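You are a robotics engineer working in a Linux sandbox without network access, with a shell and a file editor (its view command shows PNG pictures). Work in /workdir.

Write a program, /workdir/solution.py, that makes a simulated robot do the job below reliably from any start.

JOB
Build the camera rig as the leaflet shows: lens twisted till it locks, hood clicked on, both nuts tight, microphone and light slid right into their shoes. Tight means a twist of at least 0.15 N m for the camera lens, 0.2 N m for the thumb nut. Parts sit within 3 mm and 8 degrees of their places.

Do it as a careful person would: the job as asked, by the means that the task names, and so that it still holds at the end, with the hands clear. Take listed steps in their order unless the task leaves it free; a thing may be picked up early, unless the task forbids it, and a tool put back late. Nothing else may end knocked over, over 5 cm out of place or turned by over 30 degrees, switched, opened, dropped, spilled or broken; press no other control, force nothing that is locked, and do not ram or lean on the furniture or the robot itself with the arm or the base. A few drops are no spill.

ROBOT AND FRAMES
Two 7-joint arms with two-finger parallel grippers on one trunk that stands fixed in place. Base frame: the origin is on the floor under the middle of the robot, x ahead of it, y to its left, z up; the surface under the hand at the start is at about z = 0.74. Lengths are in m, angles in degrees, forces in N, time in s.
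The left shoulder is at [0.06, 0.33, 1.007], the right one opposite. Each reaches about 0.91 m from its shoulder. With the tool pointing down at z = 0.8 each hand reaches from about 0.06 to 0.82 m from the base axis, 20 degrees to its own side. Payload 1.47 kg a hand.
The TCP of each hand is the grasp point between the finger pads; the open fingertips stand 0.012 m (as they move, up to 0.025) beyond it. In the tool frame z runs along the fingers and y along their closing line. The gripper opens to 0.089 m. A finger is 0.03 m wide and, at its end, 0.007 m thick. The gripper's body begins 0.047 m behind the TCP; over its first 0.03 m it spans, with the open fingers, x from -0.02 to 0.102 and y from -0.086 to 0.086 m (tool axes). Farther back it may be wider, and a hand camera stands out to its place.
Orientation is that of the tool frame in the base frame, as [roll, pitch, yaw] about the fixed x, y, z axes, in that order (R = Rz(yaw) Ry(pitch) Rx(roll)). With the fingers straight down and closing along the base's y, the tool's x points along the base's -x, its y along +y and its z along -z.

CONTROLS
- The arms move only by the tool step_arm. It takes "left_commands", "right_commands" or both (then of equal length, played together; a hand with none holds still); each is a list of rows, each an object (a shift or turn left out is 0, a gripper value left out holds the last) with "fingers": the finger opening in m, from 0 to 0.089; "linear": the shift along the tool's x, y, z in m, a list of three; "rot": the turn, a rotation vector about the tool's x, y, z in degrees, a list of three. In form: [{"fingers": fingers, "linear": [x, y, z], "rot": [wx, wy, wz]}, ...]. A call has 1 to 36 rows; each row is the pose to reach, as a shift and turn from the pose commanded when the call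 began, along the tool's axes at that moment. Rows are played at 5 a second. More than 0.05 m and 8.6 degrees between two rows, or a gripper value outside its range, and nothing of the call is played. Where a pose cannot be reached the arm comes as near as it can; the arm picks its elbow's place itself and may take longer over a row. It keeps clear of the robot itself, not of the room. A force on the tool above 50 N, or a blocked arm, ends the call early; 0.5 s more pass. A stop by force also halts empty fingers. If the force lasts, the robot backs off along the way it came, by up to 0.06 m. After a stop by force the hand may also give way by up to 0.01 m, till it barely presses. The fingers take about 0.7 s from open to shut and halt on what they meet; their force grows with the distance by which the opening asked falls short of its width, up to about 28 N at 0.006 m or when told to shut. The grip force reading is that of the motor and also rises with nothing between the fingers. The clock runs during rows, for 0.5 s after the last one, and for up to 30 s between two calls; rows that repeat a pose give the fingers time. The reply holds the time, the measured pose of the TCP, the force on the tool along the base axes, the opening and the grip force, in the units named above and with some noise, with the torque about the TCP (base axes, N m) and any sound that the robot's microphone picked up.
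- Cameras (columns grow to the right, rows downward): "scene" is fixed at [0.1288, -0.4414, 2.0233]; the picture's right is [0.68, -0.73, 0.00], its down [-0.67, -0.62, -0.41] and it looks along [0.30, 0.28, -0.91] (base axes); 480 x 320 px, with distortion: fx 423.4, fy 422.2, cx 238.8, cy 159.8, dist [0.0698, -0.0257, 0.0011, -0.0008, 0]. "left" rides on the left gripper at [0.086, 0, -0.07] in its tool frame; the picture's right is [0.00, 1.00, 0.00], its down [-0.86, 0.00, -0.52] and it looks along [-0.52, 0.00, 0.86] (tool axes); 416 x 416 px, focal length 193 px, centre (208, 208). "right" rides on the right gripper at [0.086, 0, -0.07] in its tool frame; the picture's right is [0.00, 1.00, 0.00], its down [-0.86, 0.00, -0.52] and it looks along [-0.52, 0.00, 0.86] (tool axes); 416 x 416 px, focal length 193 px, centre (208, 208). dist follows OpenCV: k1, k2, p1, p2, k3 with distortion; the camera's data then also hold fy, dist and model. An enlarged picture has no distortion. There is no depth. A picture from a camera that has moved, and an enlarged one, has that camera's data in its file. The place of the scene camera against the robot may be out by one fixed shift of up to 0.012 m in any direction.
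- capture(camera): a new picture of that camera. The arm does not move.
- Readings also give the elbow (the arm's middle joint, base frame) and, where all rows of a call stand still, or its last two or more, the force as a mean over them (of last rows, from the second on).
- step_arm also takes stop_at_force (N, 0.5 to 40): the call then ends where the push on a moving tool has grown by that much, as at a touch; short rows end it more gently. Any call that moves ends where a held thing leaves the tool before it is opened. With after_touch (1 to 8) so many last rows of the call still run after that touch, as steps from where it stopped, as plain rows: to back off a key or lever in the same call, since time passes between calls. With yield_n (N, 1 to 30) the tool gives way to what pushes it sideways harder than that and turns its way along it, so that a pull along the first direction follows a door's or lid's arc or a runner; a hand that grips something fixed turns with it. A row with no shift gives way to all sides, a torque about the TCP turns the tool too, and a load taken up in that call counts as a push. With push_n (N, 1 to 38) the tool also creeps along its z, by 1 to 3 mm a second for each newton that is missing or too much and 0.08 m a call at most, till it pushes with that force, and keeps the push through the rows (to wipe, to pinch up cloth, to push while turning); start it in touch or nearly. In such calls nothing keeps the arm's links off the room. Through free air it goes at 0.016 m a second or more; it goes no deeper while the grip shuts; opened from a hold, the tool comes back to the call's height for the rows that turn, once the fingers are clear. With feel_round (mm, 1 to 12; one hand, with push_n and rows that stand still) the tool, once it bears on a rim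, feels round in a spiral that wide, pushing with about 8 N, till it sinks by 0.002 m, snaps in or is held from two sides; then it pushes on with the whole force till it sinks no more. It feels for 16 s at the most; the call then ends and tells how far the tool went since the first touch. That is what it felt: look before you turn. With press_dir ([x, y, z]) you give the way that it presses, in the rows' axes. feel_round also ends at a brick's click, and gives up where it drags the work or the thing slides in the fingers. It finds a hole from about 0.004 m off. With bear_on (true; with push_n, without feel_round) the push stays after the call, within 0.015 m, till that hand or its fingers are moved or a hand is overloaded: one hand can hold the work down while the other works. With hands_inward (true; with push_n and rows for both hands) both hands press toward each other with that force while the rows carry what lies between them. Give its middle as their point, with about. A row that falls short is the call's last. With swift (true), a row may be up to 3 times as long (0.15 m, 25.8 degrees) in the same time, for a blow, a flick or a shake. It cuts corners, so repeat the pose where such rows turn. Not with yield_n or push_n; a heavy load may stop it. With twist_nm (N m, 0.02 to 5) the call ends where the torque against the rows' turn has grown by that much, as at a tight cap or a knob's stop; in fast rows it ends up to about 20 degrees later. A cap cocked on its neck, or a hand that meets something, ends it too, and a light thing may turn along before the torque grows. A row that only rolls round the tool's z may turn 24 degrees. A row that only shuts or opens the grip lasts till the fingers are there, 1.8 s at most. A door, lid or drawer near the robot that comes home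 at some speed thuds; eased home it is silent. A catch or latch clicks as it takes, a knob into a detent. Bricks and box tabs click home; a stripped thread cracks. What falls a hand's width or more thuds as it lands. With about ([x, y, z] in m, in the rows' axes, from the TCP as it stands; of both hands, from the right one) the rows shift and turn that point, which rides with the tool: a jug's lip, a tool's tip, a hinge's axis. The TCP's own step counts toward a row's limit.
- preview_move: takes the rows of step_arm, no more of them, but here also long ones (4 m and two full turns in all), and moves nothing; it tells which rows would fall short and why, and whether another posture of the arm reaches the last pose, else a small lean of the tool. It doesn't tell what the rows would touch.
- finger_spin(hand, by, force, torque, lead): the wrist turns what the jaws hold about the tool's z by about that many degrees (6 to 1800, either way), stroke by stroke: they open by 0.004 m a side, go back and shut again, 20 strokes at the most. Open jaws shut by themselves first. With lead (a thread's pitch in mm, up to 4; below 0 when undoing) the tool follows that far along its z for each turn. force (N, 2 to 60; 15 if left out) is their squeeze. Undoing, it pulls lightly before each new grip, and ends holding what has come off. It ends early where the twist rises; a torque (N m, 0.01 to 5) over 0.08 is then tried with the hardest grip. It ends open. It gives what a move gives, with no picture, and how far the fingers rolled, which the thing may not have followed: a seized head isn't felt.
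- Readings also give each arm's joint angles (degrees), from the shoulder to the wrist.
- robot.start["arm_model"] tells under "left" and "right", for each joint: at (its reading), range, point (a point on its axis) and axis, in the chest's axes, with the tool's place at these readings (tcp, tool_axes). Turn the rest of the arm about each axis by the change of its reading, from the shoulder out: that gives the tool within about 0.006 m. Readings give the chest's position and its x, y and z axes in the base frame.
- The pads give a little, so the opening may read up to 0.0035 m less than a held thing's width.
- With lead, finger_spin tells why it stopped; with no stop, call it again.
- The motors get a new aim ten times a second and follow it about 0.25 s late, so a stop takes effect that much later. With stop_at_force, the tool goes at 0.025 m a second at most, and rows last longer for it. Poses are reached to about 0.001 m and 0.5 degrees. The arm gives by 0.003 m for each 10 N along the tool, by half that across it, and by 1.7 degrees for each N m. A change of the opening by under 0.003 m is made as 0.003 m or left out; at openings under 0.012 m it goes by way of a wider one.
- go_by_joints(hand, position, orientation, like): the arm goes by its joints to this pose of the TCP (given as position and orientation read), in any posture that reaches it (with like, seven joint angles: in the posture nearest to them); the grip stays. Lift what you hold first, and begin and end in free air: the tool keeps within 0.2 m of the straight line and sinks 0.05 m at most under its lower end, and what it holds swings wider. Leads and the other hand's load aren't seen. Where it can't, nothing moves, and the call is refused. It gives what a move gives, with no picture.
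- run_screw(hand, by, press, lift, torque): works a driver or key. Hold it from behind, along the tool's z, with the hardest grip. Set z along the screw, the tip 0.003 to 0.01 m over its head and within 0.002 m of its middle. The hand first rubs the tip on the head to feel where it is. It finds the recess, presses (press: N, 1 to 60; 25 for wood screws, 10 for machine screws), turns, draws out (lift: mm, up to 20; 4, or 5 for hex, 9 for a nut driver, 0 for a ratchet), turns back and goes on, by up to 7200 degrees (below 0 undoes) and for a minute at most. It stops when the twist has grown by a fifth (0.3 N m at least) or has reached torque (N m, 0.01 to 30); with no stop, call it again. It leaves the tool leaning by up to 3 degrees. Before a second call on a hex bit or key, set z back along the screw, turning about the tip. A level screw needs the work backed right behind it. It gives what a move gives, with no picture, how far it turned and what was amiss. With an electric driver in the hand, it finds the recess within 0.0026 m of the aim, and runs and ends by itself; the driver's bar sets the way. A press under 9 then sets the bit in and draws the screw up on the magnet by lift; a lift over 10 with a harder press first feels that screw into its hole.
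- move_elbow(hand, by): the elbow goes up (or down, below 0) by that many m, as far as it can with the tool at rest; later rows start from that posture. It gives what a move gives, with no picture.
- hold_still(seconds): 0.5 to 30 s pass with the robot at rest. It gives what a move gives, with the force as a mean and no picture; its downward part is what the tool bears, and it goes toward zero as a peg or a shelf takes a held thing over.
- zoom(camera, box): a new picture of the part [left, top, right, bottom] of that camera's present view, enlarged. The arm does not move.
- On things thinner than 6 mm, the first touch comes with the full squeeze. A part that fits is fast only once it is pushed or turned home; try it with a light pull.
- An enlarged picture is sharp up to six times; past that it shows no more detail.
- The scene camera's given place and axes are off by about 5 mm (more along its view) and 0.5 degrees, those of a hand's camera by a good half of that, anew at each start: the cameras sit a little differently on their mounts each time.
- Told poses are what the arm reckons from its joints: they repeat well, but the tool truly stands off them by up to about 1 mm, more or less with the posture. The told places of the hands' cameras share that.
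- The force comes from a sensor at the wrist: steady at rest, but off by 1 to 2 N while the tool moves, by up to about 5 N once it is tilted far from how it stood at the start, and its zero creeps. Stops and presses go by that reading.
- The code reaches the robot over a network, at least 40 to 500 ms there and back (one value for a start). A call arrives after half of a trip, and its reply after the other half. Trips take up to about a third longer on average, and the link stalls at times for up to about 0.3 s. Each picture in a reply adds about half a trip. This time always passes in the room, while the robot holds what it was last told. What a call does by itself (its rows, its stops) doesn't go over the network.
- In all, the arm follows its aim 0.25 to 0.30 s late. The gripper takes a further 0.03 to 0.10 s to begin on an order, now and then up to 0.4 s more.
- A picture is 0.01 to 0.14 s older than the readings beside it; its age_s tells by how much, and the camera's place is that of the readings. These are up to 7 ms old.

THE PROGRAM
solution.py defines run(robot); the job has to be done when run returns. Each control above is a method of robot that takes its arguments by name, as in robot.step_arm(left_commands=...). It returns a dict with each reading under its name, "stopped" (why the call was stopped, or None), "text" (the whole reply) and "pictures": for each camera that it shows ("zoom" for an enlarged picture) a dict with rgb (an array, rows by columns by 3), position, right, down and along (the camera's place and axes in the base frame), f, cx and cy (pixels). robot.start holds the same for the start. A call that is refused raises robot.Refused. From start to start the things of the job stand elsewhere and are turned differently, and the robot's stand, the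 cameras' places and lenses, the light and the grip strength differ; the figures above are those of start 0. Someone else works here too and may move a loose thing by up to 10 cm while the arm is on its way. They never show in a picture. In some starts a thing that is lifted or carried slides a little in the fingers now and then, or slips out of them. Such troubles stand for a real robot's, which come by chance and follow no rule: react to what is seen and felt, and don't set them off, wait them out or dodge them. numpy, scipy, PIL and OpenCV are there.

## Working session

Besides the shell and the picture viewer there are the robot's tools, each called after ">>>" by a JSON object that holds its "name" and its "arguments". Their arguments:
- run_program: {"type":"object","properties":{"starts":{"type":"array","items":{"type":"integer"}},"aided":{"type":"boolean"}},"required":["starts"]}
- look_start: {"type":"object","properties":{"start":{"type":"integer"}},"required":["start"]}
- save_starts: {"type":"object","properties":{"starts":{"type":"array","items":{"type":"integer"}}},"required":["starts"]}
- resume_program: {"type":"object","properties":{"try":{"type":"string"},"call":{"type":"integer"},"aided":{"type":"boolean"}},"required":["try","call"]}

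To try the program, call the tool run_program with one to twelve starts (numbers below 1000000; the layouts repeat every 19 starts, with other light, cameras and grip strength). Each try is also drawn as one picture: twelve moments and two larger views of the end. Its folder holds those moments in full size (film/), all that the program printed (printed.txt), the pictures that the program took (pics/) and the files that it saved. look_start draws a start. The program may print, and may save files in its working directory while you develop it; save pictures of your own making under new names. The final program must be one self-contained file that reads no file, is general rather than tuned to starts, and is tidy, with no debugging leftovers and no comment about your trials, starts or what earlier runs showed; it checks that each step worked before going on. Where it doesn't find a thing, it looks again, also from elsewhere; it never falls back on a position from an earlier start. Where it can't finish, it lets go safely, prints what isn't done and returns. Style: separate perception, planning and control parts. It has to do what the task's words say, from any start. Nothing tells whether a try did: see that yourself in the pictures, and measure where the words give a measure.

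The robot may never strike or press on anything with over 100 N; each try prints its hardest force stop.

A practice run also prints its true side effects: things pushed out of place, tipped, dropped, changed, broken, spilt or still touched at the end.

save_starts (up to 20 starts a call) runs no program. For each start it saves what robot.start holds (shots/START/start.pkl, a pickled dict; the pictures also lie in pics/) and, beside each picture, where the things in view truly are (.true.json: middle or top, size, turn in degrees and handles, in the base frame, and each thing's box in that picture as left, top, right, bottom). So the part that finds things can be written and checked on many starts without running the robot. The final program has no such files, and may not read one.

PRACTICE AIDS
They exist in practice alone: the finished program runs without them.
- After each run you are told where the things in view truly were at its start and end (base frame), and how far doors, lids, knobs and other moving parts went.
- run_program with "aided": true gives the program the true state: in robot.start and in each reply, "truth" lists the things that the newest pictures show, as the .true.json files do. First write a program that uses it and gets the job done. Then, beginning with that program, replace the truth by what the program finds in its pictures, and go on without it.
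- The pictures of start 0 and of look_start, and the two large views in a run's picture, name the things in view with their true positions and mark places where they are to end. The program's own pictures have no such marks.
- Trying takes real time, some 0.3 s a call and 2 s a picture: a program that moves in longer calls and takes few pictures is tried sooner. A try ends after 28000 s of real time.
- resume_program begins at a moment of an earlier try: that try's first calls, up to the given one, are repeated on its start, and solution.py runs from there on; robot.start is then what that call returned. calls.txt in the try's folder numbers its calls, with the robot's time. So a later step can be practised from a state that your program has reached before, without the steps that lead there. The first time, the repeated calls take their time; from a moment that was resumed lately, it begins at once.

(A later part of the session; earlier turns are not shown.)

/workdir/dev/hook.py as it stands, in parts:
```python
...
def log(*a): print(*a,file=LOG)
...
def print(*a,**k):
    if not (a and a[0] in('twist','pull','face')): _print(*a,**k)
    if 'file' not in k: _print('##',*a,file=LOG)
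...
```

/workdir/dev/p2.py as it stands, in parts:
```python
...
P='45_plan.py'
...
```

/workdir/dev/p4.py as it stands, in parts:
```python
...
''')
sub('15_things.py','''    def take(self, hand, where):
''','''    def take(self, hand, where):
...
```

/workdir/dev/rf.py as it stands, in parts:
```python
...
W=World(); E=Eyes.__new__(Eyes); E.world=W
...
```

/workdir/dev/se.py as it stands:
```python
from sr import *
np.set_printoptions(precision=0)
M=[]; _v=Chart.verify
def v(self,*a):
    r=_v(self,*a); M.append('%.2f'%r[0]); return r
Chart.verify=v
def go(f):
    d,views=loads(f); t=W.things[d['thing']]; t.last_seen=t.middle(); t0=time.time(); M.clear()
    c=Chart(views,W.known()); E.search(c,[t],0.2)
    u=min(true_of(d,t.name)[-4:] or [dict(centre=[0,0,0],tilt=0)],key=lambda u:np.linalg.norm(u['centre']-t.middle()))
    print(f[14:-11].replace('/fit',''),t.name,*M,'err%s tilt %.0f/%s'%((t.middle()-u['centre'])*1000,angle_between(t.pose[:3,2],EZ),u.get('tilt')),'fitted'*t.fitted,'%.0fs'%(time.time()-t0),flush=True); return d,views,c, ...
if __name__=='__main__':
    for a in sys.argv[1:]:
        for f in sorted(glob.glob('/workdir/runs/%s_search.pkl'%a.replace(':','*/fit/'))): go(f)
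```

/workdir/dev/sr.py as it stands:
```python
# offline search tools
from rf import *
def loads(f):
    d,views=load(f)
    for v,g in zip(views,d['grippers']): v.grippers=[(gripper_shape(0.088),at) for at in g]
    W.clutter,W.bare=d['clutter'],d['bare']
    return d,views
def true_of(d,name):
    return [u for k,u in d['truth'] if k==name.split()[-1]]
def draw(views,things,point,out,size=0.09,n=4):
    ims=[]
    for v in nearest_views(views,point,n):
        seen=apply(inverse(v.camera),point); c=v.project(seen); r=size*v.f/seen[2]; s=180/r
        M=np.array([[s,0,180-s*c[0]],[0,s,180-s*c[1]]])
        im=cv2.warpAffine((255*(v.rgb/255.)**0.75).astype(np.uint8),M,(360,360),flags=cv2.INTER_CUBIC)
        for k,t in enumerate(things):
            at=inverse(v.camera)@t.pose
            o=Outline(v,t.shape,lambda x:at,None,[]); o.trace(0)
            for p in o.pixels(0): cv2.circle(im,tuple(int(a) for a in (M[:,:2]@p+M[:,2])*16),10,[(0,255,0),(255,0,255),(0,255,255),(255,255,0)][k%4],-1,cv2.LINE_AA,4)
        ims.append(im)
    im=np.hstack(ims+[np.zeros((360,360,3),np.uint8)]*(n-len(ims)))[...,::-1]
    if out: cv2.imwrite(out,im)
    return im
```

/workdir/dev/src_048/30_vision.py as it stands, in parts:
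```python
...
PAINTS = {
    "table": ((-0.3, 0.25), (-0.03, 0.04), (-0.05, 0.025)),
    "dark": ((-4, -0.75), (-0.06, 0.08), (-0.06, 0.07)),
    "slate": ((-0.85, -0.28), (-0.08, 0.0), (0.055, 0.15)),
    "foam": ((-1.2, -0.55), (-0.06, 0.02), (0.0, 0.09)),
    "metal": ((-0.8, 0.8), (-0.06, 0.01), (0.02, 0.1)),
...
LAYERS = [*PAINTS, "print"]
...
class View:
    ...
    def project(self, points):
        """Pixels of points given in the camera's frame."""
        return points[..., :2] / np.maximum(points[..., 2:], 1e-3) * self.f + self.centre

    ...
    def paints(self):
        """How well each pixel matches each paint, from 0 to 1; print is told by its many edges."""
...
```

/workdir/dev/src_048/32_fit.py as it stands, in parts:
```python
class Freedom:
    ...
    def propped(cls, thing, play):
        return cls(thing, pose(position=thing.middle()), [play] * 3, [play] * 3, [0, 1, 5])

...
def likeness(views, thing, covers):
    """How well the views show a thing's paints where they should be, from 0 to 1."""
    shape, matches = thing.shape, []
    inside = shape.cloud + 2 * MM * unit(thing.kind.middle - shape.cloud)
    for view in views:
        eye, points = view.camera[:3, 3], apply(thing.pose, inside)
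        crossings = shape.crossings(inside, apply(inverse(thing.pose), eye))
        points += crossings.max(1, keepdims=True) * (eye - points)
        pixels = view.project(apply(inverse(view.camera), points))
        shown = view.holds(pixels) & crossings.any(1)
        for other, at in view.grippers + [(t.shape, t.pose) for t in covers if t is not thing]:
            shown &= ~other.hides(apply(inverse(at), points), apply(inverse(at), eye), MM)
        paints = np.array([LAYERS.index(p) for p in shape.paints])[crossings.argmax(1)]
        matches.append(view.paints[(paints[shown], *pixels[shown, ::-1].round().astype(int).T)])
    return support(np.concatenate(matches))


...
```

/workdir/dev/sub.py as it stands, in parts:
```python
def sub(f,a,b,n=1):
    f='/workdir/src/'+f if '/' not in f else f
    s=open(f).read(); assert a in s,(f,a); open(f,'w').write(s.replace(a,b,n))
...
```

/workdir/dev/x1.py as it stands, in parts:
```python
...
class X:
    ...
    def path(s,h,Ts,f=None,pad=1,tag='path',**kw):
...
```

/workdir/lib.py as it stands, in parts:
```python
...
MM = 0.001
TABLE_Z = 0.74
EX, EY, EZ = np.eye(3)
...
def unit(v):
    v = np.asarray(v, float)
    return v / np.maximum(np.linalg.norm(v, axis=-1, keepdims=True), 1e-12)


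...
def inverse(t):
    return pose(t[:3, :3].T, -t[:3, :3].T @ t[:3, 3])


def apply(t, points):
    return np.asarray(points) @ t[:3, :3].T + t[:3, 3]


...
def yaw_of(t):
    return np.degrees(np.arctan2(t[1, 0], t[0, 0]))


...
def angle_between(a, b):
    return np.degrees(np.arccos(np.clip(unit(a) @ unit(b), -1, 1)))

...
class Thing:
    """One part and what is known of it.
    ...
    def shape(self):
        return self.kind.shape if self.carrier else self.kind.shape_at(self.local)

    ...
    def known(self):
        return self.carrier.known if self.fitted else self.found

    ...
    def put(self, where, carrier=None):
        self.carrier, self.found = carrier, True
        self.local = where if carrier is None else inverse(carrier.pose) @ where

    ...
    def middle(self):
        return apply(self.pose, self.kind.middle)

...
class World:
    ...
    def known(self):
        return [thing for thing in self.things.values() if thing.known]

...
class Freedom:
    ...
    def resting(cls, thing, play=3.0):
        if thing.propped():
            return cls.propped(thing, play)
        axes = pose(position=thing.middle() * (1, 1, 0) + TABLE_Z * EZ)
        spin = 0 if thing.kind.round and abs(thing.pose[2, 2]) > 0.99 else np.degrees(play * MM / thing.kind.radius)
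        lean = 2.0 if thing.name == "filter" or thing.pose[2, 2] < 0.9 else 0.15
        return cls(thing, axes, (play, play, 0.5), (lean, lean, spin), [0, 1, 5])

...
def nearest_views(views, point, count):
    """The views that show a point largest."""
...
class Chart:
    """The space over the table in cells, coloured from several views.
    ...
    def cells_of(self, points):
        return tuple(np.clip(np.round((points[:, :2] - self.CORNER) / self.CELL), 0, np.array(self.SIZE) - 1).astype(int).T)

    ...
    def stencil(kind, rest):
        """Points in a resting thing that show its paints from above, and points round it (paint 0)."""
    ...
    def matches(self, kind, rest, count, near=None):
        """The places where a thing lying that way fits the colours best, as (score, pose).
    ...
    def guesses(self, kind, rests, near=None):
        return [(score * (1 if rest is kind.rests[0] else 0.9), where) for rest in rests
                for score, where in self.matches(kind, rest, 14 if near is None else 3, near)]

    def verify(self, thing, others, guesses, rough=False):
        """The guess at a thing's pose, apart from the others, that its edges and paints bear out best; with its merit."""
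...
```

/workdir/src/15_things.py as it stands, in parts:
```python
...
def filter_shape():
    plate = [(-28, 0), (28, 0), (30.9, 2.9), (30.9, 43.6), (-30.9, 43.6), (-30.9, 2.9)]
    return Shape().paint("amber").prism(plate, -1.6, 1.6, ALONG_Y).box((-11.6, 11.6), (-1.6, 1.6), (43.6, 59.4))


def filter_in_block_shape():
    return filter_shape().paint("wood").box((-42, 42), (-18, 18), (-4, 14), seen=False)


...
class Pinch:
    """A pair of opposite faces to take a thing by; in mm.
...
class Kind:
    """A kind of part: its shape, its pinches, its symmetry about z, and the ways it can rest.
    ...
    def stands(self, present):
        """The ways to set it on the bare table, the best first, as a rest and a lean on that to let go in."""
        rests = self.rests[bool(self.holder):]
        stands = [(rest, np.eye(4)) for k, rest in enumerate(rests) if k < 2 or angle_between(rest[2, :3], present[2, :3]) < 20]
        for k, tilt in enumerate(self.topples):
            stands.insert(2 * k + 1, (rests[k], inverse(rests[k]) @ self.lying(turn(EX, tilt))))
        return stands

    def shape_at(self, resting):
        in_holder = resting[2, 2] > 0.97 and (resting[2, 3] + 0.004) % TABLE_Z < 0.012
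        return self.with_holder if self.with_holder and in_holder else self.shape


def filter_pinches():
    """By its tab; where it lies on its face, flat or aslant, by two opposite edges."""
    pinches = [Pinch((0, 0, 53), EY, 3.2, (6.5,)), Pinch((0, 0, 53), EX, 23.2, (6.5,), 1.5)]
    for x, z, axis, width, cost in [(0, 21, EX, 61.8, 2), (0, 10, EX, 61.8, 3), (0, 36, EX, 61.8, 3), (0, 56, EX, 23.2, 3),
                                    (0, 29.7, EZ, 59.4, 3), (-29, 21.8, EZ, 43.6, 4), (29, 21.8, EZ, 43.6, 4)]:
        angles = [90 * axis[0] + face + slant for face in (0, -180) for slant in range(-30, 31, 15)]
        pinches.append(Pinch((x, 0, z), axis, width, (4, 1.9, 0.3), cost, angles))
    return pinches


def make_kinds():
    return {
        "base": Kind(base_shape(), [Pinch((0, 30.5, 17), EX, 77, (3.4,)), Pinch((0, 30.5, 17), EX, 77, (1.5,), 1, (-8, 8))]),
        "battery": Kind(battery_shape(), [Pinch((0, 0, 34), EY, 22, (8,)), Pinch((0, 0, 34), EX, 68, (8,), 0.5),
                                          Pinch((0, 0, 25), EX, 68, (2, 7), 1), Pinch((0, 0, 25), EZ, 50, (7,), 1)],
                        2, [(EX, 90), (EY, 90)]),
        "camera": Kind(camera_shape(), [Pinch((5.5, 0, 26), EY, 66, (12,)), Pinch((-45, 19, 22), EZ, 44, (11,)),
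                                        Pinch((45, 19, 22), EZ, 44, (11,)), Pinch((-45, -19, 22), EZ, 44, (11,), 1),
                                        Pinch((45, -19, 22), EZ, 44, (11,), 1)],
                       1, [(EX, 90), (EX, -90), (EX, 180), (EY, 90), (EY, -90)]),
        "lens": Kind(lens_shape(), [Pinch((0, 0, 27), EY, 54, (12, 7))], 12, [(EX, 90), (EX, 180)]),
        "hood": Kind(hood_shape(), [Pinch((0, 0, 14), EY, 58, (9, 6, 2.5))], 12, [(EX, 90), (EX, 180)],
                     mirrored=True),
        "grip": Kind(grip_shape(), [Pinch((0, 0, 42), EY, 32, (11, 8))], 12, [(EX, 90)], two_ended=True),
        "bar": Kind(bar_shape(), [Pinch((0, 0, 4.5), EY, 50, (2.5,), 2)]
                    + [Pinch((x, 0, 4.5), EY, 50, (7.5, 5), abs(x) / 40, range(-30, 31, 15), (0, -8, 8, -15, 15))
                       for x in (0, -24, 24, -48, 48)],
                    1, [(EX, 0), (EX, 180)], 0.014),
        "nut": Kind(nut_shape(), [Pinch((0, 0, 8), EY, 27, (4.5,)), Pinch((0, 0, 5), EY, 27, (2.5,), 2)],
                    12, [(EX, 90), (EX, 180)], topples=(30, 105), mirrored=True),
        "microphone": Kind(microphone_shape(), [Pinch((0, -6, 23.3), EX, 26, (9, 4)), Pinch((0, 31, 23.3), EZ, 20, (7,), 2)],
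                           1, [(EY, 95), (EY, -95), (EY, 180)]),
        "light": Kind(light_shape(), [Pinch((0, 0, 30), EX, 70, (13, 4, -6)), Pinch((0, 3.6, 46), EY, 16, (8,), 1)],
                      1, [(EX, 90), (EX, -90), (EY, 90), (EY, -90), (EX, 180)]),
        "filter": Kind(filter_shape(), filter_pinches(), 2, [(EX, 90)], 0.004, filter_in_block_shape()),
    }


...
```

View /workdir/pics/m.png

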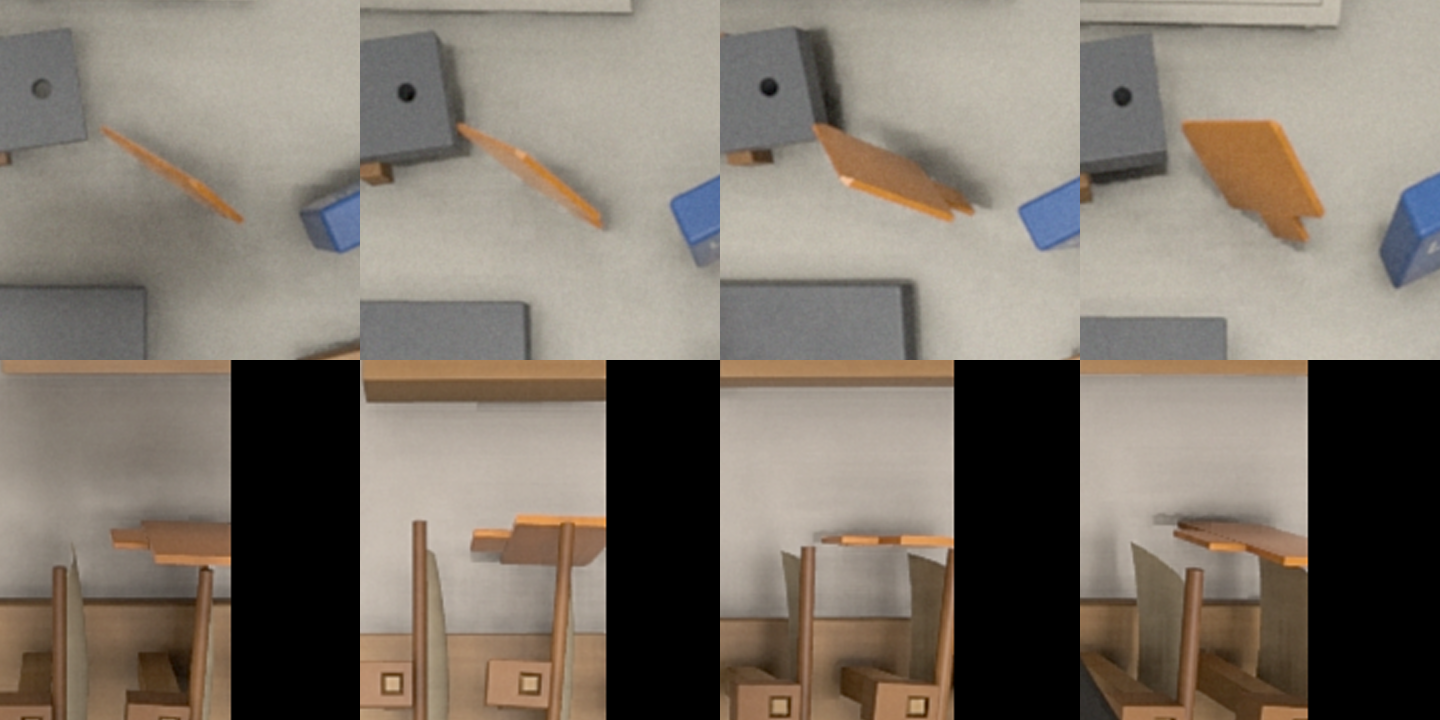

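```bash
cd /workdir/dev && python3 - <<'E'
from sub import *
sub('15_things.py','''    """By its tab; where it lies on its face, flat or aslant, by two opposite edges."""
    pinches = [Pinch((0, 0, 53), EY, 3.2, (6.5,)), Pinch((0, 0, 53), EX, 23.2, (6.5,), 1.5)]
''','''    """By its tab; on edge, by its faces; lying flat or aslant, by two opposite edges."""
    pinches = [Pinch((0, 0, 53), EY, 3.2, (6.5,)), Pinch((0, 0, 53), EX, 23.2, (6.5,), 1.5), Pinch((0, 0, 22), EY, 3.2, (-9,), 2)]
''')
sub('15_things.py','(4, 1.9, 0.3)','(4, 1.9, 0.8)')
sub('15_things.py','''        "filter": Kind(filter_shape(), filter_pinches(), 2, [(EX, 90)], 0.004, filter_in_block_shape()),
''','''        "filter": Kind(filter_shape(), filter_pinches(), 2, [(EX, 90), (EY, 0), (EY, 90), (EY, 141), (EY, 180)],
                       0.004, filter_in_block_shape()),
''')
sub('15_things.py','''        in_holder = resting[2, 2] > 0.97 and (resting[2, 3] + 0.004) % TABLE_Z < 0.012
''','''        in_holder = resting[2, 2] > 0.97 and abs(resting[2, 3] % TABLE_Z - self.holder) < 0.003
''')
E
cd .. && python3 build.py && cd dev && python3 - <<'E'
from sr import *
k=make_kinds()['filter']; print(len(k.leanings),[(apply(r,k.middle)[2]*1000).round(1) for r in k.rests])
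print([(np.round(angle_between(r[2,:3],EZ)),np.round(angle_between(l[:3,2],EZ))) for r,l in k.stands(np.eye(4))])
E
grep -n "shape_at\|\.holder\|with_holder\|rests" ../src/*.py | cut -c1-170; ls ../runs/049_start48/fit | grep search | tr '\n' ' '
```

```text
70 [np.float64(33.7), np.float64(1.6), np.float64(29.7), np.float64(30.9), np.float64(30.4), np.float64(29.7)]
[(np.float64(90.0), np.float64(0.0)), (np.float64(0.0), np.float64(0.0))]
../src/15_things.py:145:    def __init__(self, shape, pinches, fold=1, tipped=(), holder=0.0, with_holder=None, topples=(),
../src/15_things.py:148:        self.holder, self.with_holder, self.topples = holder, with_holder, topples
../src/15_things.py:156:        self.rests = [shift(z=holder)] + [self.lying(turn(axis, degrees)) for axis, degrees in tipped]
../src/15_things.py:173:        rests = self.rests[bool(self.holder):]
../src/15_things.py:174:        stands = [(rest, np.eye(4)) for k, rest in enumerate(rests) if k < 2 or angle_between(rest[2, :3], present[2, :3]) < 20]
../src/15_things.py:176:            stands.insert(2 * k + 1, (rests[k], inverse(rests[k]) @ self.lying(turn(EX, tilt))))
../src/15_things.py:179:    def shape_at(self, resting):
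../src/15_things.py:180:        in_holder = resting[2, 2] > 0.97 and abs(resting[2, 3] % TABLE_Z - self.holder) < 0.003
../src/15_things.py:181:        return self.with_holder if self.with_holder and in_holder else self.shape
../src/15_things.py:246:        return self.kind.shape if self.carrier else self.kind.shape_at(self.local)
../src/15_things.py:270:                       any(angle_between((rest @ twin)[2, :3], up) < 16 for twin in self.kind.twins) for rest in self.kind.rests)
../src/34_find.py:75:        shape, dice = kind.shape_at(rest), np.random.default_rng(0)
../src/34_find.py:130:    def guesses(self, kind, rests, near=None):
../src/34_find.py:131:        return [(score * (1 if rest is kind.rests[0] else 0.9), where) for rest in rests
../src/36_eyes.py:117:    def search(self, chart, things, least, rests=None):
../src/36_eyes.py:125:            found = [chart.verify(thing, others, chart.guesses(kind, kind.rests[:rests]))]
../src/45_plan.py:312:        points = np.vstack([self.obstacles(thing), apply(where, thing.kind.shape_at(where).cloud)])
../src/45_plan.py:400:        others = [t for t in self.world.loose() if t.host and t is not thing and not t.kind.holder]
../src/45_plan.py:440:            if not (thing.kind.holder or self.transfer(thing, rig_site(thing)) or self.stopover(thing, rig_site(thing))):
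../src/70_handle.py:172:        if thing.shape is thing.kind.with_holder:
075_search.pkl 144_search.pkl 204_search.pkl 231_search.pkl 241_search.pkl 251_search.pkl 277_search.pkl 287_search.pkl 297_search.pkl 323_search.pkl 333_search.pkl 343_search.pkl 369_search.pkl 379_search.pkl 389_search.pkl 415_search.pkl 425_search.pkl 435_search.pkl 461_search.pkl 471_search.pkl 481_search.pkl 507_search.pkl 517_search.pkl 
```

```bash
cd /workdir/dev && (python3 se.py 049_start48:204 049_start48:231 049_start48:241 049_start48:075 049_start48:144 047_start60:665 047_start64:670 047_start64:680 > /tmp/a.txt 2>&1 & python3 se.py 049_start64:075 049_start64:101 049_start64:111 049_start60:* 049_start42:* > /tmp/b.txt 2>&1; wait); cat /tmp/a.txt /tmp/b.txt
```

```text
049_start48/204 filter 0.13 0.13 0.00 err[ -66. -100.   56.] tilt 0/140  10s
049_start48/231 filter 0.15 0.06 0.00 err[ -66. -100.   56.] tilt 0/140  15s
049_start48/241 filter 0.12 0.13 0.00 err[ -66. -100.   56.] tilt 0/140  10s
049_start48/075 filter 0.20 0.61 0.00 err[ 0.  1. -3.] tilt 93/93  10s
049_start48/144 filter 0.45 0.65 0.00 err[ 0. -0. -2.] tilt 93/92  11s
047_start60/665 filter 0.50 0.70 0.01 err[ 1.  1. -1.] tilt 91/90  10s
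047_start64/670 filter 0.29 0.17 0.01 err[-1.  0. -7.] tilt 90/89  12s
047_start64/680 filter 0.33 0.18 0.00 err[-0. -1. -6.] tilt 88/89  9s
049_start64/075 filter 0.18 0.00 0.00 err[ 36. 162.  78.] tilt 0/90  7s
049_start64/101 filter 0.16 0.04 0.00 err[ 36. 162.  78.] tilt 0/90  14s
049_start64/111 filter 0.16 0.00 0.00 err[ 36. 162.  78.] tilt 0/90  8s
049_start60/075 filter 0.20 0.62 0.00 err[1. 1. 0.] tilt 91/91  10s
049_start42/075 light 0.67 err[ 0.  1. -1.] tilt 0/0  5s
049_start42/101 filter 0.30 0.18 0.02 err[-1.  1. -1.] tilt 90/90  14s
049_start42/111 filter 0.21 0.07 0.00 err[ 0.  1. -1.] tilt 91/90  10s
```

```bash
cd /workdir/dev && cat > /tmp/d.py <<'E'
import sys; sys.path.insert(0,'/workdir/dev')
from sr import *
np.set_printoptions(precision=0)
ims=[]
for f in sys.argv[1:]:
    d,views=loads('/workdir/runs/%s_search.pkl'%f.replace(':','/fit/')); t=W.things['filter']; u=true_of(d,'filter')[-1]
    c=Chart(views,W.known()); print(f,u['centre'],u['tilt'],len(views))
    for i,rest in enumerate(t.kind.rests):
        st=c.stencil(t.kind,rest); g=c.matches(t.kind,rest,14)
        near=[(round(float(s),2),(apply(w,t.kind.middle)-u['centre'])*1000,round(yaw_of(w))) for s,w in g if np.linalg.norm(apply(w,t.kind.middle)-u['centre'])<0.03][:2]
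        print(' rest',i,len(st),'best %.2f'%g[0][0],near)
    i,j=c.cells_of(np.array([u['centre']])); i,j=i[0],j[0]; A=LAYERS.index('amber')
    ims.append(np.hstack([cv2.resize(np.dstack([c.cells[0,k],c.cells[A,k],c.cells[LAYERS.index('wood'),k]])[i-30:i+30,j-30:j+30][::-1,::-1],None,fx=4,fy=4,interpolation=0) for k in (0,2,4,6,8,10)]))
cv2.imwrite('/workdir/pics/m.png',np.vstack(ims))
E
python3 /tmp/d.py 049_start48:204 049_start48:231 049_start64:101 049_start42:101; sed -n 1,75p ../src/30_vision.py
```

```text
049_start48:204 [0.719, -0.205, 0.771] 140 5
 rest 0 118 best 0.76 []
 rest 1 100 best 0.27 []
 rest 2 59 best 0.51 [(0.51, array([ 4.,  5., -1.]), 60), (0.23, array([ 14., -13.,  -1.]), 10)]
 rest 3 59 best 0.48 [(0.48, array([ -6., -13.,  -0.]), -130), (0.48, array([ 4.,  0., -0.]), 50)]
 rest 4 61 best 0.46 [(0.46, array([-1., -5., -1.]), 50), (0.45, array([-1., -5., -1.]), -130)]
 rest 5 59 best 0.57 [(0.57, array([ 1.,  2., -1.]), -120), (0.26, array([-14., -25.,  -1.]), -120)]
049_start48:231 [0.719, -0.205, 0.771] 140 12
 rest 0 118 best 0.81 []
 rest 1 100 best 0.27 []
 rest 2 59 best 0.41 [(0.41, array([ 1.,  2., -1.]), 60), (0.25, array([ 1., 25., -1.]), 100)]
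 rest 3 59 best 0.42 [(0.42, array([ 4.,  7., -0.]), 60), (0.38, array([ 1.,  2., -0.]), -110)]
 rest 4 61 best 0.41 [(0.41, array([ 1.,  2., -1.]), 60), (0.36, array([ 1.,  2., -1.]), -120)]
 rest 5 59 best 0.40 [(0.4, array([ 4., 10., -1.]), -110), (0.25, array([ -6., -18.,  -1.]), -110)]
049_start64:101 [0.521, -0.519, 0.771] 90 12
 rest 0 118 best 0.78 []
 rest 1 100 best 0.17 []
 rest 2 59 best 0.30 [(0.17, array([-1., -6., -1.]), 90), (0.16, array([ 7., 14., -1.]), 40)]
 rest 3 59 best 0.33 []
 rest 4 61 best 0.28 [(0.19, array([-1., -6., -1.]), 90), (0.17, array([-1., -1., -1.]), -90)]
 rest 5 59 best 0.26 [(0.18, array([ -3., -16.,  -1.]), -100), (0.17, array([ 9., 11., -1.]), -150)]
049_start42:101 [0.566, -0.355, 0.742] 90 12
 rest 0 118 best 0.72 []
 rest 1 100 best 0.60 [(0.6, array([-1.,  5., -0.]), -80), (0.6, array([ 2.,  8., -0.]), 150)]
 rest 2 59 best 0.67 [(0.58, array([ 2.,  5., 28.]), 150)]
 rest 3 59 best 0.77 [(0.6, array([-1.,  0., 29.]), -20), (0.53, array([ 2., -5., 29.]), -160)]
 rest 4 61 best 0.72 [(0.65, array([ 9.,  3., 28.]), 90), (0.44, array([-6.,  3., 28.]), 180)]
 rest 5 59 best 0.67 [(0.47, array([ 9., -5., 28.]), -100)]

# ======================================================================================
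# Perception: pictures and the fitting of edges
# ======================================================================================

# Spans of brightness, redness and blueness of each paint, as logarithms against the table's colour.
PAINTS = {
    "table": ((-0.3, 0.25), (-0.03, 0.04), (-0.05, 0.025)),
    "dark": ((-4, -0.75), (-0.06, 0.08), (-0.06, 0.07)),
    "slate": ((-0.85, -0.28), (-0.08, 0.0), (0.055, 0.15)),
    "foam": ((-1.2, -0.55), (-0.06, 0.02), (0.0, 0.09)),
    "metal": ((-0.8, 0.8), (-0.06, 0.01), (0.02, 0.1)),
    "panel": ((-1.2, 0.3), (-0.02, 0.1), (-0.2, 0.0)),
    "glass": ((-1.5, -0.6), (-0.8, -0.15), (0.12, 0.34)),
    "blue": ((-1.2, 0.0), (-0.6, -0.08), (0.2, 0.8)),
    "red": ((-1.6, 0.1), (0.25, 1.6), (-0.1, 0.1)),
    "wood": ((-1.3, -0.1), (0.18, 0.35), (-0.45, -0.15)),
    "amber": ((-1.1, 0.0), (0.34, 0.65), (-1.4, -0.4)),
}
LAYERS = [*PAINTS, "print"]


def camera_pose(picture):
    axes = np.column_stack([picture["right"], picture["down"], picture["along"]])
    return pose(Rotation.from_matrix(axes).as_matrix(), picture["position"])


class View:
    """A picture of a hand's camera.

    told is the camera's pose as the robot gives it, error the known part of the arm's error in that, and
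    doubt the size of the rest in mm. grippers are the shapes and poses of the hands when it was taken.
    """

    def __init__(self, picture, hand, grippers):
        self.hand, self.grippers, self.told = hand, grippers, camera_pose(picture)
        self.error, self.doubt = np.eye(4), 0.5
        self.rgb = np.asarray(picture["rgb"])
        self.image = cv2.GaussianBlur(np.sqrt(self.rgb.astype(np.float32) + 4) * 16, (0, 0), 0.7)
        self.f = float(picture["f"])
        self.centre = np.array([picture["cx"], picture["cy"]], float) - 0.5

    @property
    def camera(self):
        return self.told @ self.hand.flaw @ self.error

    def project(self, points):
        """Pixels of points given in the camera's frame."""
        return points[..., :2] / np.maximum(points[..., 2:], 1e-3) * self.f + self.centre

    def holds(self, pixels, margin=0):
        size = np.array(self.rgb.shape[1::-1]) - 1
        return ((pixels >= margin) & (pixels <= size - margin)).all(-1)

    def stamp(self, mask, corners, value):
        """Fills in the pixels that a convex solid covers."""
        corners = apply(inverse(self.camera), corners)
        if corners[:, 2].min() > 0.01:
            cv2.fillConvexPoly(mask, cv2.convexHull(self.project(corners).round().astype(np.int32)), value)

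    def open_pixels(self):
        """Which pixels show the room and not a gripper."""
        mask = np.ones(self.rgb.shape[:2], np.uint8)
        for shape, at in self.grippers:
            for solid in shape.solids:
                self.stamp(mask, apply(at, solid), 0)
        mask[int(self.centre[1] + 0.7 * self.f):] = 0
        return cv2.erode(mask, np.ones((11, 11), np.uint8))

    def paints(self):
        """How well each pixel matches each paint, from 0 to 1; print is told by its many edges."""
        rgb = cv2.GaussianBlur(self.rgb.astype(np.float32), (0, 0), 0.8) + 8
        pixels = rgb[self.open_pixels > 0]
```

View /workdir/pics/m.png

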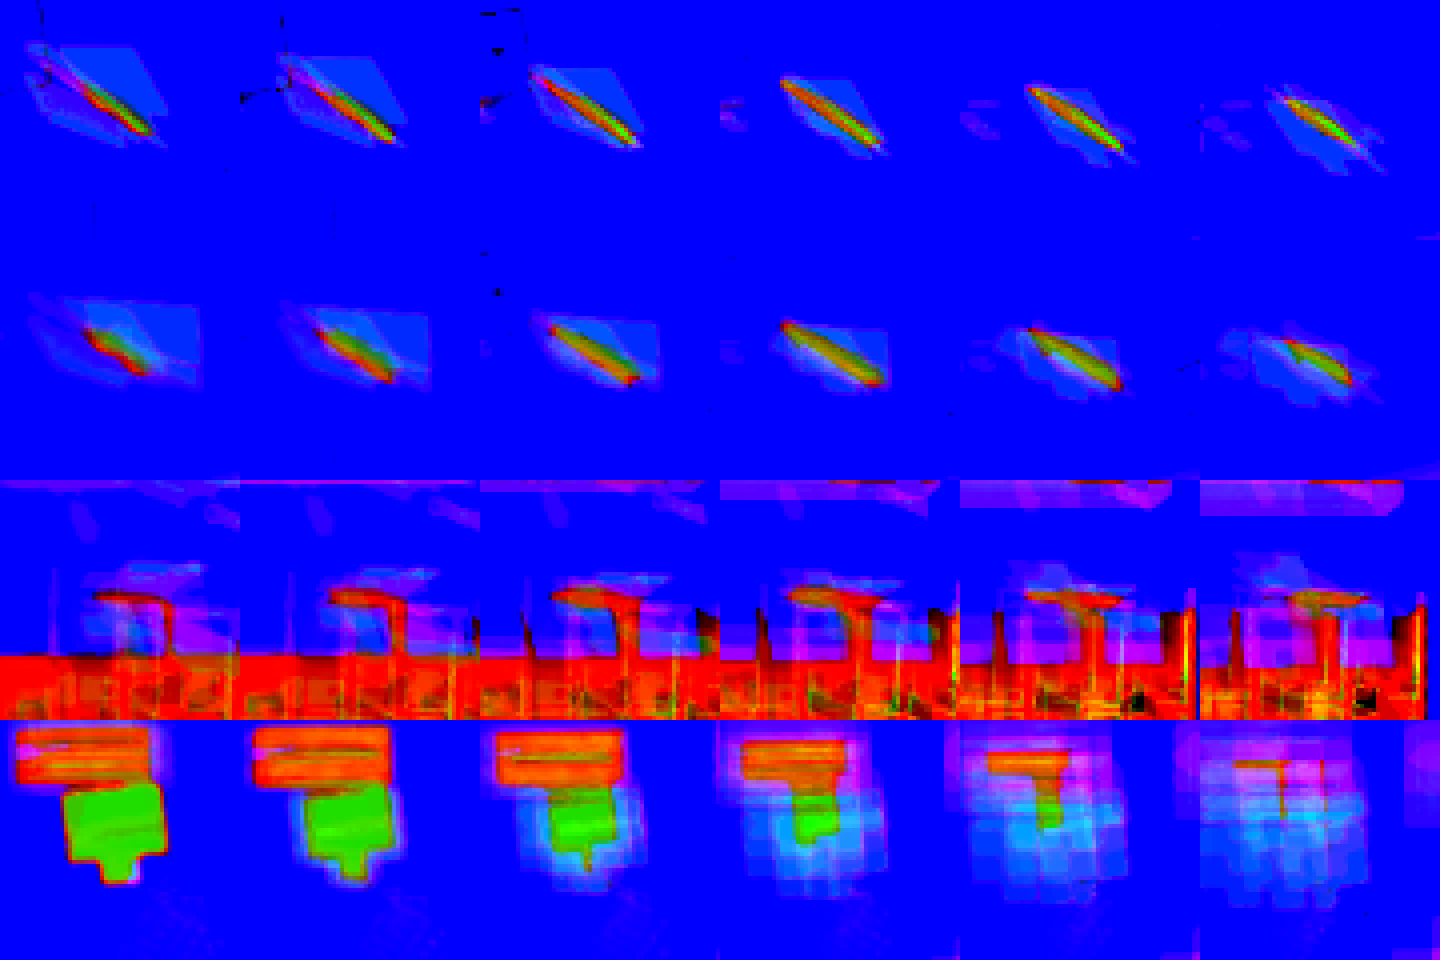

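```bash
cd /workdir/dev && sed -n 75,105p ../src/30_vision.py; cat > /tmp/d2.py <<'E'
import sys; sys.path.insert(0,'/workdir/dev')
from sr import *
np.set_printoptions(precision=2)
def feats(v):
    rgb=cv2.GaussianBlur(v.rgb.astype(np.float32),(0,0),0.8)+8
    return rgb
for f in sys.argv[1:]:
    d,views=loads('/workdir/runs/%s_search.pkl'%f.replace(':','/fit/')); t=W.things['filter']; u=true_of(d,'filter')[-1]
    print(f,u['centre'],u['tilt'],u['yaw'])
    for v in nearest_views(views,np.array(u['centre']),5):
        rgb=feats(v); p=v.project(apply(inverse(v.camera),np.array(u['centre']))).round().astype(int)
        r=12; patch=rgb[max(p[1]-r,0):p[1]+r,max(p[0]-r,0):p[0]+r].reshape(-1,3); m=v.paints[0]>0.9
        tab=np.median(rgb[m&(v.open_pixels>0)],0); L=np.log(patch/tab); red=L[:,0]-L[:,1]; k=red>0.15
        if k.sum()>20:
            c=np.median(patch[k],0); L=np.log(c/tab); P=v.paints[:,max(p[1]-r,0):p[1]+r,max(p[0]-r,0):p[0]+r].reshape(len(LAYERS),-1)[:,k].mean(1)
            print('  ',c.round(),tab.round(),'G %.2f red %.2f blue %.2f'%(L[1],L[0]-L[1],L[2]-L[1]),'amber %.2f wood %.2f'%(P[LAYERS.index('amber')],P[LAYERS.index('wood')]),k.sum())
E
python3 /tmp/d2.py 049_start48:204 049_start64:351 049_start42:111 047_start64:670 047_start60:665
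```

```text
        pixels = rgb[self.open_pixels > 0]
        grey = pixels[np.ptp(np.log(pixels / self.hand.tint), axis=1) < 0.1]
        table = np.median(grey[grey.mean(1) > 0.7 * np.percentile(grey.mean(1), 97)], 0) if len(grey) else 2 * self.hand.tint
        rgb = rgb / np.float32(table)
        features = np.log(np.dstack([rgb.mean(2), rgb[..., 0] / rgb[..., 1], rgb[..., 2] / rgb[..., 1]]))
        excess = [(features - np.clip(features, *spans.T)) / np.float32((0.12, 0.04, 0.022))
                  for spans in np.float32(list(PAINTS.values()))]
        busy = np.minimum(2 * cv2.GaussianBlur(np.max(self.edge_maps, 0), (0, 0), 3), 1)
        return np.array([*np.exp(-0.5 * np.sum(np.square(excess), 3)), busy])

    def explained(self, things):
        """How well each pixel matches a paint that one of the things has there."""
        masks = np.zeros(self.paints.shape, np.uint8)
        for thing in things:
            for solid, paint in zip(thing.shape.solids, thing.shape.paints):
                self.stamp(masks[LAYERS.index(paint)], apply(thing.pose, solid), 1)
        return np.max(masks * self.paints, 0)

    def homography(self, plane):
        """Takes the coordinates (u, v, 1) of a plane, given by its two steps and its origin, to pixels."""
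        camera = self.camera
        lens = np.array([[self.f, 0, self.centre[0]], [0, self.f, self.centre[1]], [0, 0, 1]])
        return lens @ camera[:3, :3].T @ np.column_stack([plane[0], plane[1], plane[2] - camera[:3, 3]])

    def sample(self, image, pixels):
        blocks = np.array_split(np.ascontiguousarray(pixels, np.float32), len(pixels) // 30000 + 1)
        return np.vstack([cv2.remap(image, block, None, cv2.INTER_LINEAR, borderMode=cv2.BORDER_REPLICATE) for block in blocks])

    def edge_maps(self):
        """How clear an edge each pixel is, from 0 to 1, across each of eight directions."""
049_start48:204 [0.719, -0.205, 0.771] 140 -124.0
   [141.  99.  66.] [172. 165. 151.] G -0.51 red 0.32 blue -0.32 amber 0.40 wood 0.70 256
   [175. 126.  89.] [173. 166. 152.] G -0.27 red 0.29 blue -0.26 amber 0.35 wood 0.69 316
   [149.  99.  63.] [184. 177. 162.] G -0.58 red 0.37 blue -0.37 amber 0.42 wood 0.74 540
   [149.  93.  48.] [179. 172. 157.] G -0.61 red 0.43 blue -0.58 amber 1.00 wood 0.04 576
   [183. 133.  97.] [181. 174. 159.] G -0.27 red 0.28 blue -0.22 amber 0.31 wood 0.73 327
049_start64:351 [0.521, -0.519, 0.771] 90 3.0
   [118.  77.  52.] [179. 167. 153.] G -0.77 red 0.36 blue -0.31 amber 0.23 wood 0.89 495
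   [114.  79.  59.] [176. 164. 150.] G -0.73 red 0.30 blue -0.21 amber 0.25 wood 0.80 574
   [154. 113.  77.] [169. 157. 144.] G -0.32 red 0.24 blue -0.30 amber 0.44 wood 0.64 155
   [129.  91.  68.] [165. 154. 141.] G -0.53 red 0.28 blue -0.20 amber 0.23 wood 0.72 384
   [109.  80.  63.] [175. 163. 150.] G -0.71 red 0.24 blue -0.16 amber 0.14 wood 0.73 449
049_start42:111 [0.566, -0.355, 0.742] 90 -83.0
   [181. 128.  85.] [150. 146. 134.] G -0.13 red 0.32 blue -0.33 amber 0.35 wood 0.86 576
   [199. 146. 103.] [154. 150. 138.] G -0.03 red 0.29 blue -0.26 amber 0.01 wood 0.72 576
   [220. 152.  97.] [168. 163. 151.] G -0.07 red 0.34 blue -0.37 amber 0.50 wood 0.87 576
   [182. 113.  46.] [147. 144. 133.] G -0.24 red 0.45 blue -0.82 amber 1.00 wood 0.00 576
   [203. 126.  49.] [165. 161. 149.] G -0.25 red 0.45 blue -0.87 amber 1.00 wood 0.00 576
047_start64:670 [0.594, -0.282, 0.749] 89 -56.0
   [215. 125.  43.] [178. 165. 151.] G -0.28 red 0.46 blue -0.98 amber 0.95 wood 0.06 569
   [213. 132.  68.] [168. 156. 143.] G -0.17 red 0.41 blue -0.58 amber 0.92 wood 0.25 576
   [164.  97.  44.] [163. 151. 137.] G -0.44 red 0.45 blue -0.70 amber 0.87 wood 0.11 556
   [211. 152. 113.] [150. 139. 126.] G 0.09 red 0.25 blue -0.20 amber 0.11 wood 0.34 576
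   [207. 120.  37.] [186. 173. 160.] G -0.37 red 0.48 blue -1.08 amber 0.99 wood 0.01 576
047_start60:665 [0.674, -0.274, 0.752] 90 -120.0
   [192. 116.  46.] [176. 170. 156.] G -0.38 red 0.47 blue -0.84 amber 1.00 wood 0.00 576
   [201. 120.  35.] [173. 168. 154.] G -0.34 red 0.49 blue -1.13 amber 1.00 wood 0.00 576
   [206. 123.  39.] [181. 176. 161.] G -0.35 red 0.48 blue -1.06 amber 1.00 wood 0.00 576
   [214. 129.  42.] [180. 175. 161.] G -0.30 red 0.47 blue -1.04 amber 1.00 wood 0.00 576
   [214. 129.  40.] [182. 177. 163.] G -0.32 red 0.48 blue -1.09 amber 1.00 wood 0.00 576
```

```bash
cd /workdir/dev && python3 - <<'E'
from sub import *
sub('30_vision.py','''        return np.array([*np.exp(-0.5 * np.sum(np.square(excess), 3)), busy])
''','''        paints = dict(zip(PAINTS, np.exp(-0.5 * np.sum(np.square(excess), 3))), print=busy)
        paints["amber"] = np.maximum(paints["amber"], 0.75 * paints["wood"])
        return np.array(list(paints.values()))
''')
sub('30_vision.py','''        """How well each pixel matches each paint, from 0 to 1; print is told by its many edges."""
''','''        """How well each pixel matches each paint, from 0 to 1.

        Print is told by its many edges. Amber is glossy: where it shines, it looks like wood.
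        """
''')
E
cd ..; python3 build.py; cd dev; (python3 se.py 049_start48:204 049_start48:231 049_start48:241 049_start48:075 049_start48:144 047_start60:665 047_start64:670 047_start64:680 > /tmp/a.txt 2>&1 & python3 se.py 049_start64:075 049_start64:101 049_start64:111 049_start60:* 049_start42:* > /tmp/b.txt 2>&1; wait); cat /tmp/a.txt /tmp/b.txt; cat sv2.py
```

```text
049_start48/204 filter 0.39 0.25 0.00 err[-0. -0. -1.] tilt 140/140  11s
049_start48/231 filter 0.26 0.21 0.00 err[ -92. -102.    3.] tilt 1/140  16s
049_start48/241 filter 0.38 0.23 0.00 err[-0. -0. -1.] tilt 140/140  11s
049_start48/075 filter 0.21 0.63 0.00 err[ 0.  1. -3.] tilt 93/93  11s
049_start48/144 filter 0.47 0.67 0.00 err[ 0. -0. -2.] tilt 93/92  11s
047_start60/665 filter 0.52 0.72 0.02 err[ 1.  1. -1.] tilt 91/90  10s
047_start64/670 filter 0.28 0.24 0.03 err[-33. -37.  25.] tilt 2/89  15s
047_start64/680 filter 0.39 0.17 0.00 err[-0. -1. -6.] tilt 88/89  9s
049_start64/075 filter 0.33 0.21 0.00 err[-0.  1. -0.] tilt 90/90  11s
049_start64/101 filter 0.28 0.22 0.00 err[ 41. 199.   3.] tilt 2/90  15s
049_start64/111 filter 0.31 0.20 0.00 err[ 36. 203.   3.] tilt 6/90  11s
049_start60/075 filter 0.27 0.65 0.00 err[1. 1. 0.] tilt 91/91  11s
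049_start42/075 light 0.67 err[ 0.  1. -1.] tilt 0/0  5s
049_start42/101 filter 0.47 0.27 0.04 err[-1.  1. -1.] tilt 90/90  15s
049_start42/111 filter 0.44 0.18 0.02 err[ 0.  1. -1.] tilt 91/90  10s
from sv import *
import lib
_f=Chart.verify
def cf(self,thing,*a):
    r=_f(self,thing,*a); S.append((thing,r[0])); return r
Chart.verify=cf
for D in sorted(sum([glob.glob('/workdir/runs/%s*'%a) for a in sys.argv[1:]],[])):
    try: views=survey_views(D.split('/')[-1])
    except Exception as e: print(D,e); continue
    old={n:(t.middle() if t.found else None) for n,t in W.things.items()}
    for t in W.things.values(): t.found=False; t.last_seen=None
    S=[]; c=Chart(views); E.search(c,[W.base],0.15,1); E.search(c,W.lost(),0.2,1)
    bad=[t.name for t,s in S if min(np.linalg.norm(t.middle()-o) for n,o in old.items() if o is not None and n.split()[-1]==t.name.split()[-1] or o is not None and n=='base')>0.005]
    print(D[14:],' '.join('%s%2.0f'%(t.name.split()[-1][:3],s*100) for t,s in S),bad,flush=True)
```

```bash
cd /workdir/dev && python3 - <<'E'
from sub import *
sub('32_fit.py','''    inside = shape.cloud + 2 * MM * unit(thing.kind.middle - shape.cloud)
''','''    inside = thing.kind.cloud + 2 * MM * unit(thing.kind.middle - thing.kind.cloud)
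''')
E
cd ..; python3 build.py; cd dev; cat > /tmp/d3.py <<'E'
import sys; sys.path.insert(0,'/workdir/dev')
from sr import *
np.set_printoptions(precision=0)
ims=[]
for f in sys.argv[1:]:
    d,views=loads('/workdir/runs/%s_search.pkl'%f.replace(':','/fit/')); t=W.things['filter']; u=true_of(d,'filter')[-1]
    c=Chart(views,W.known()); print(f,u['centre'],u['tilt'],len(views)); O=W.known()
    g=c.guesses(t.kind,t.kind.rests); l=c.guesses(t.kind,t.kind.leanings,t.middle())
    for nm,gs in (('rest',g),('lean',l)):
        gs=sorted(gs,key=lambda g:-g[0])
        for rank,(s,w) in [(k,x) for k,x in enumerate(gs) if np.linalg.norm(apply(x[1],t.kind.middle)-u['centre'])<0.015 and abs(x[1][2,1])>0.9][:4]:
            for rough in (False,True):
                m,p=c.verify(t,O,[(s,w)],rough)
                if p is not None:
                    tr=Thing('filter',t.kind); tr.put(p); vs=nearest_views(views,tr.middle(),4)
                    print('  ',nm,rank,'%.2f'%s,rough,'merit %.2f like %.2f'%(m,likeness(vs,tr,O)),(tr.middle()-u['centre'])*1000,'slope %.0f'%np.degrees(np.arccos(abs(p[2,1]))),tr.propped())
E
python3 /tmp/d3.py 047_start64:670 047_start64:680 & python3 se.py 049_start48:231 049_start64:101 049_start64:111 049_start64:075 > /tmp/b.txt; wait; cat /tmp/b.txt
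```

```text
047_start64:670 [0.594, -0.282, 0.749] 89 12
   rest 6 0.68 False merit 0.21 like 0.75 [-1. -1. -7.] slope 3 False
   rest 6 0.68 True merit 0.24 like 0.75 [-0. -1. -4.] slope 9 False
   rest 11 0.65 False merit 0.14 like 0.69 [ 6. -7. -7.] slope 1 False
   rest 11 0.65 True merit 0.15 like 0.69 [ 6. -7. -2.] slope 7 True
   rest 22 0.63 False merit 0.18 like 0.73 [-1.  0. -7.] slope 1 False
   rest 22 0.63 True merit 0.19 like 0.71 [ 0.  0. -1.] slope 13 True
   rest 32 0.59 False merit 0.14 like 0.80 [-5. -2. -7.] slope 0 False
   rest 32 0.59 True merit 0.36 like 0.83 [-0. -0. -0.] slope 14 True
047_start64:680 [0.594, -0.282, 0.749] 89 5
   rest 10 0.61 False merit 0.07 like 0.84 [-0. -8. -7.] slope 2 False
   rest 10 0.61 True merit 0.09 like 0.88 [-3. -8. -2.] slope 17 True
   rest 21 0.57 False merit 0.39 like 0.96 [-0. -1. -6.] slope 10 False
   rest 21 0.57 True merit 0.46 like 0.96 [-1. -0.  0.] slope 14 True
   rest 22 0.57 False merit 0.23 like 0.85 [ 1. -1. -7.] slope 1 False
   rest 22 0.57 True merit 0.24 like 0.86 [-1. -0. -0.] slope 10 True
   rest 24 0.56 False merit 0.27 like 0.93 [ 1. -0. -7.] slope 1 False
   rest 24 0.56 True merit 0.27 like 0.94 [ 0.  0. -4.] slope 8 False
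049_start48/231 filter 0.27 0.21 0.00 err[ -92. -102.    3.] tilt 1/140  14s
049_start64/101 filter 0.29 0.22 0.00 err[ 41. 199.   3.] tilt 2/90  13s
049_start64/111 filter 0.30 0.20 0.00 err[-0.  1. -0.] tilt 90/90  9s
049_start64/075 filter 0.33 0.21 0.00 err[-0.  1. -0.] tilt 90/90  9s
```

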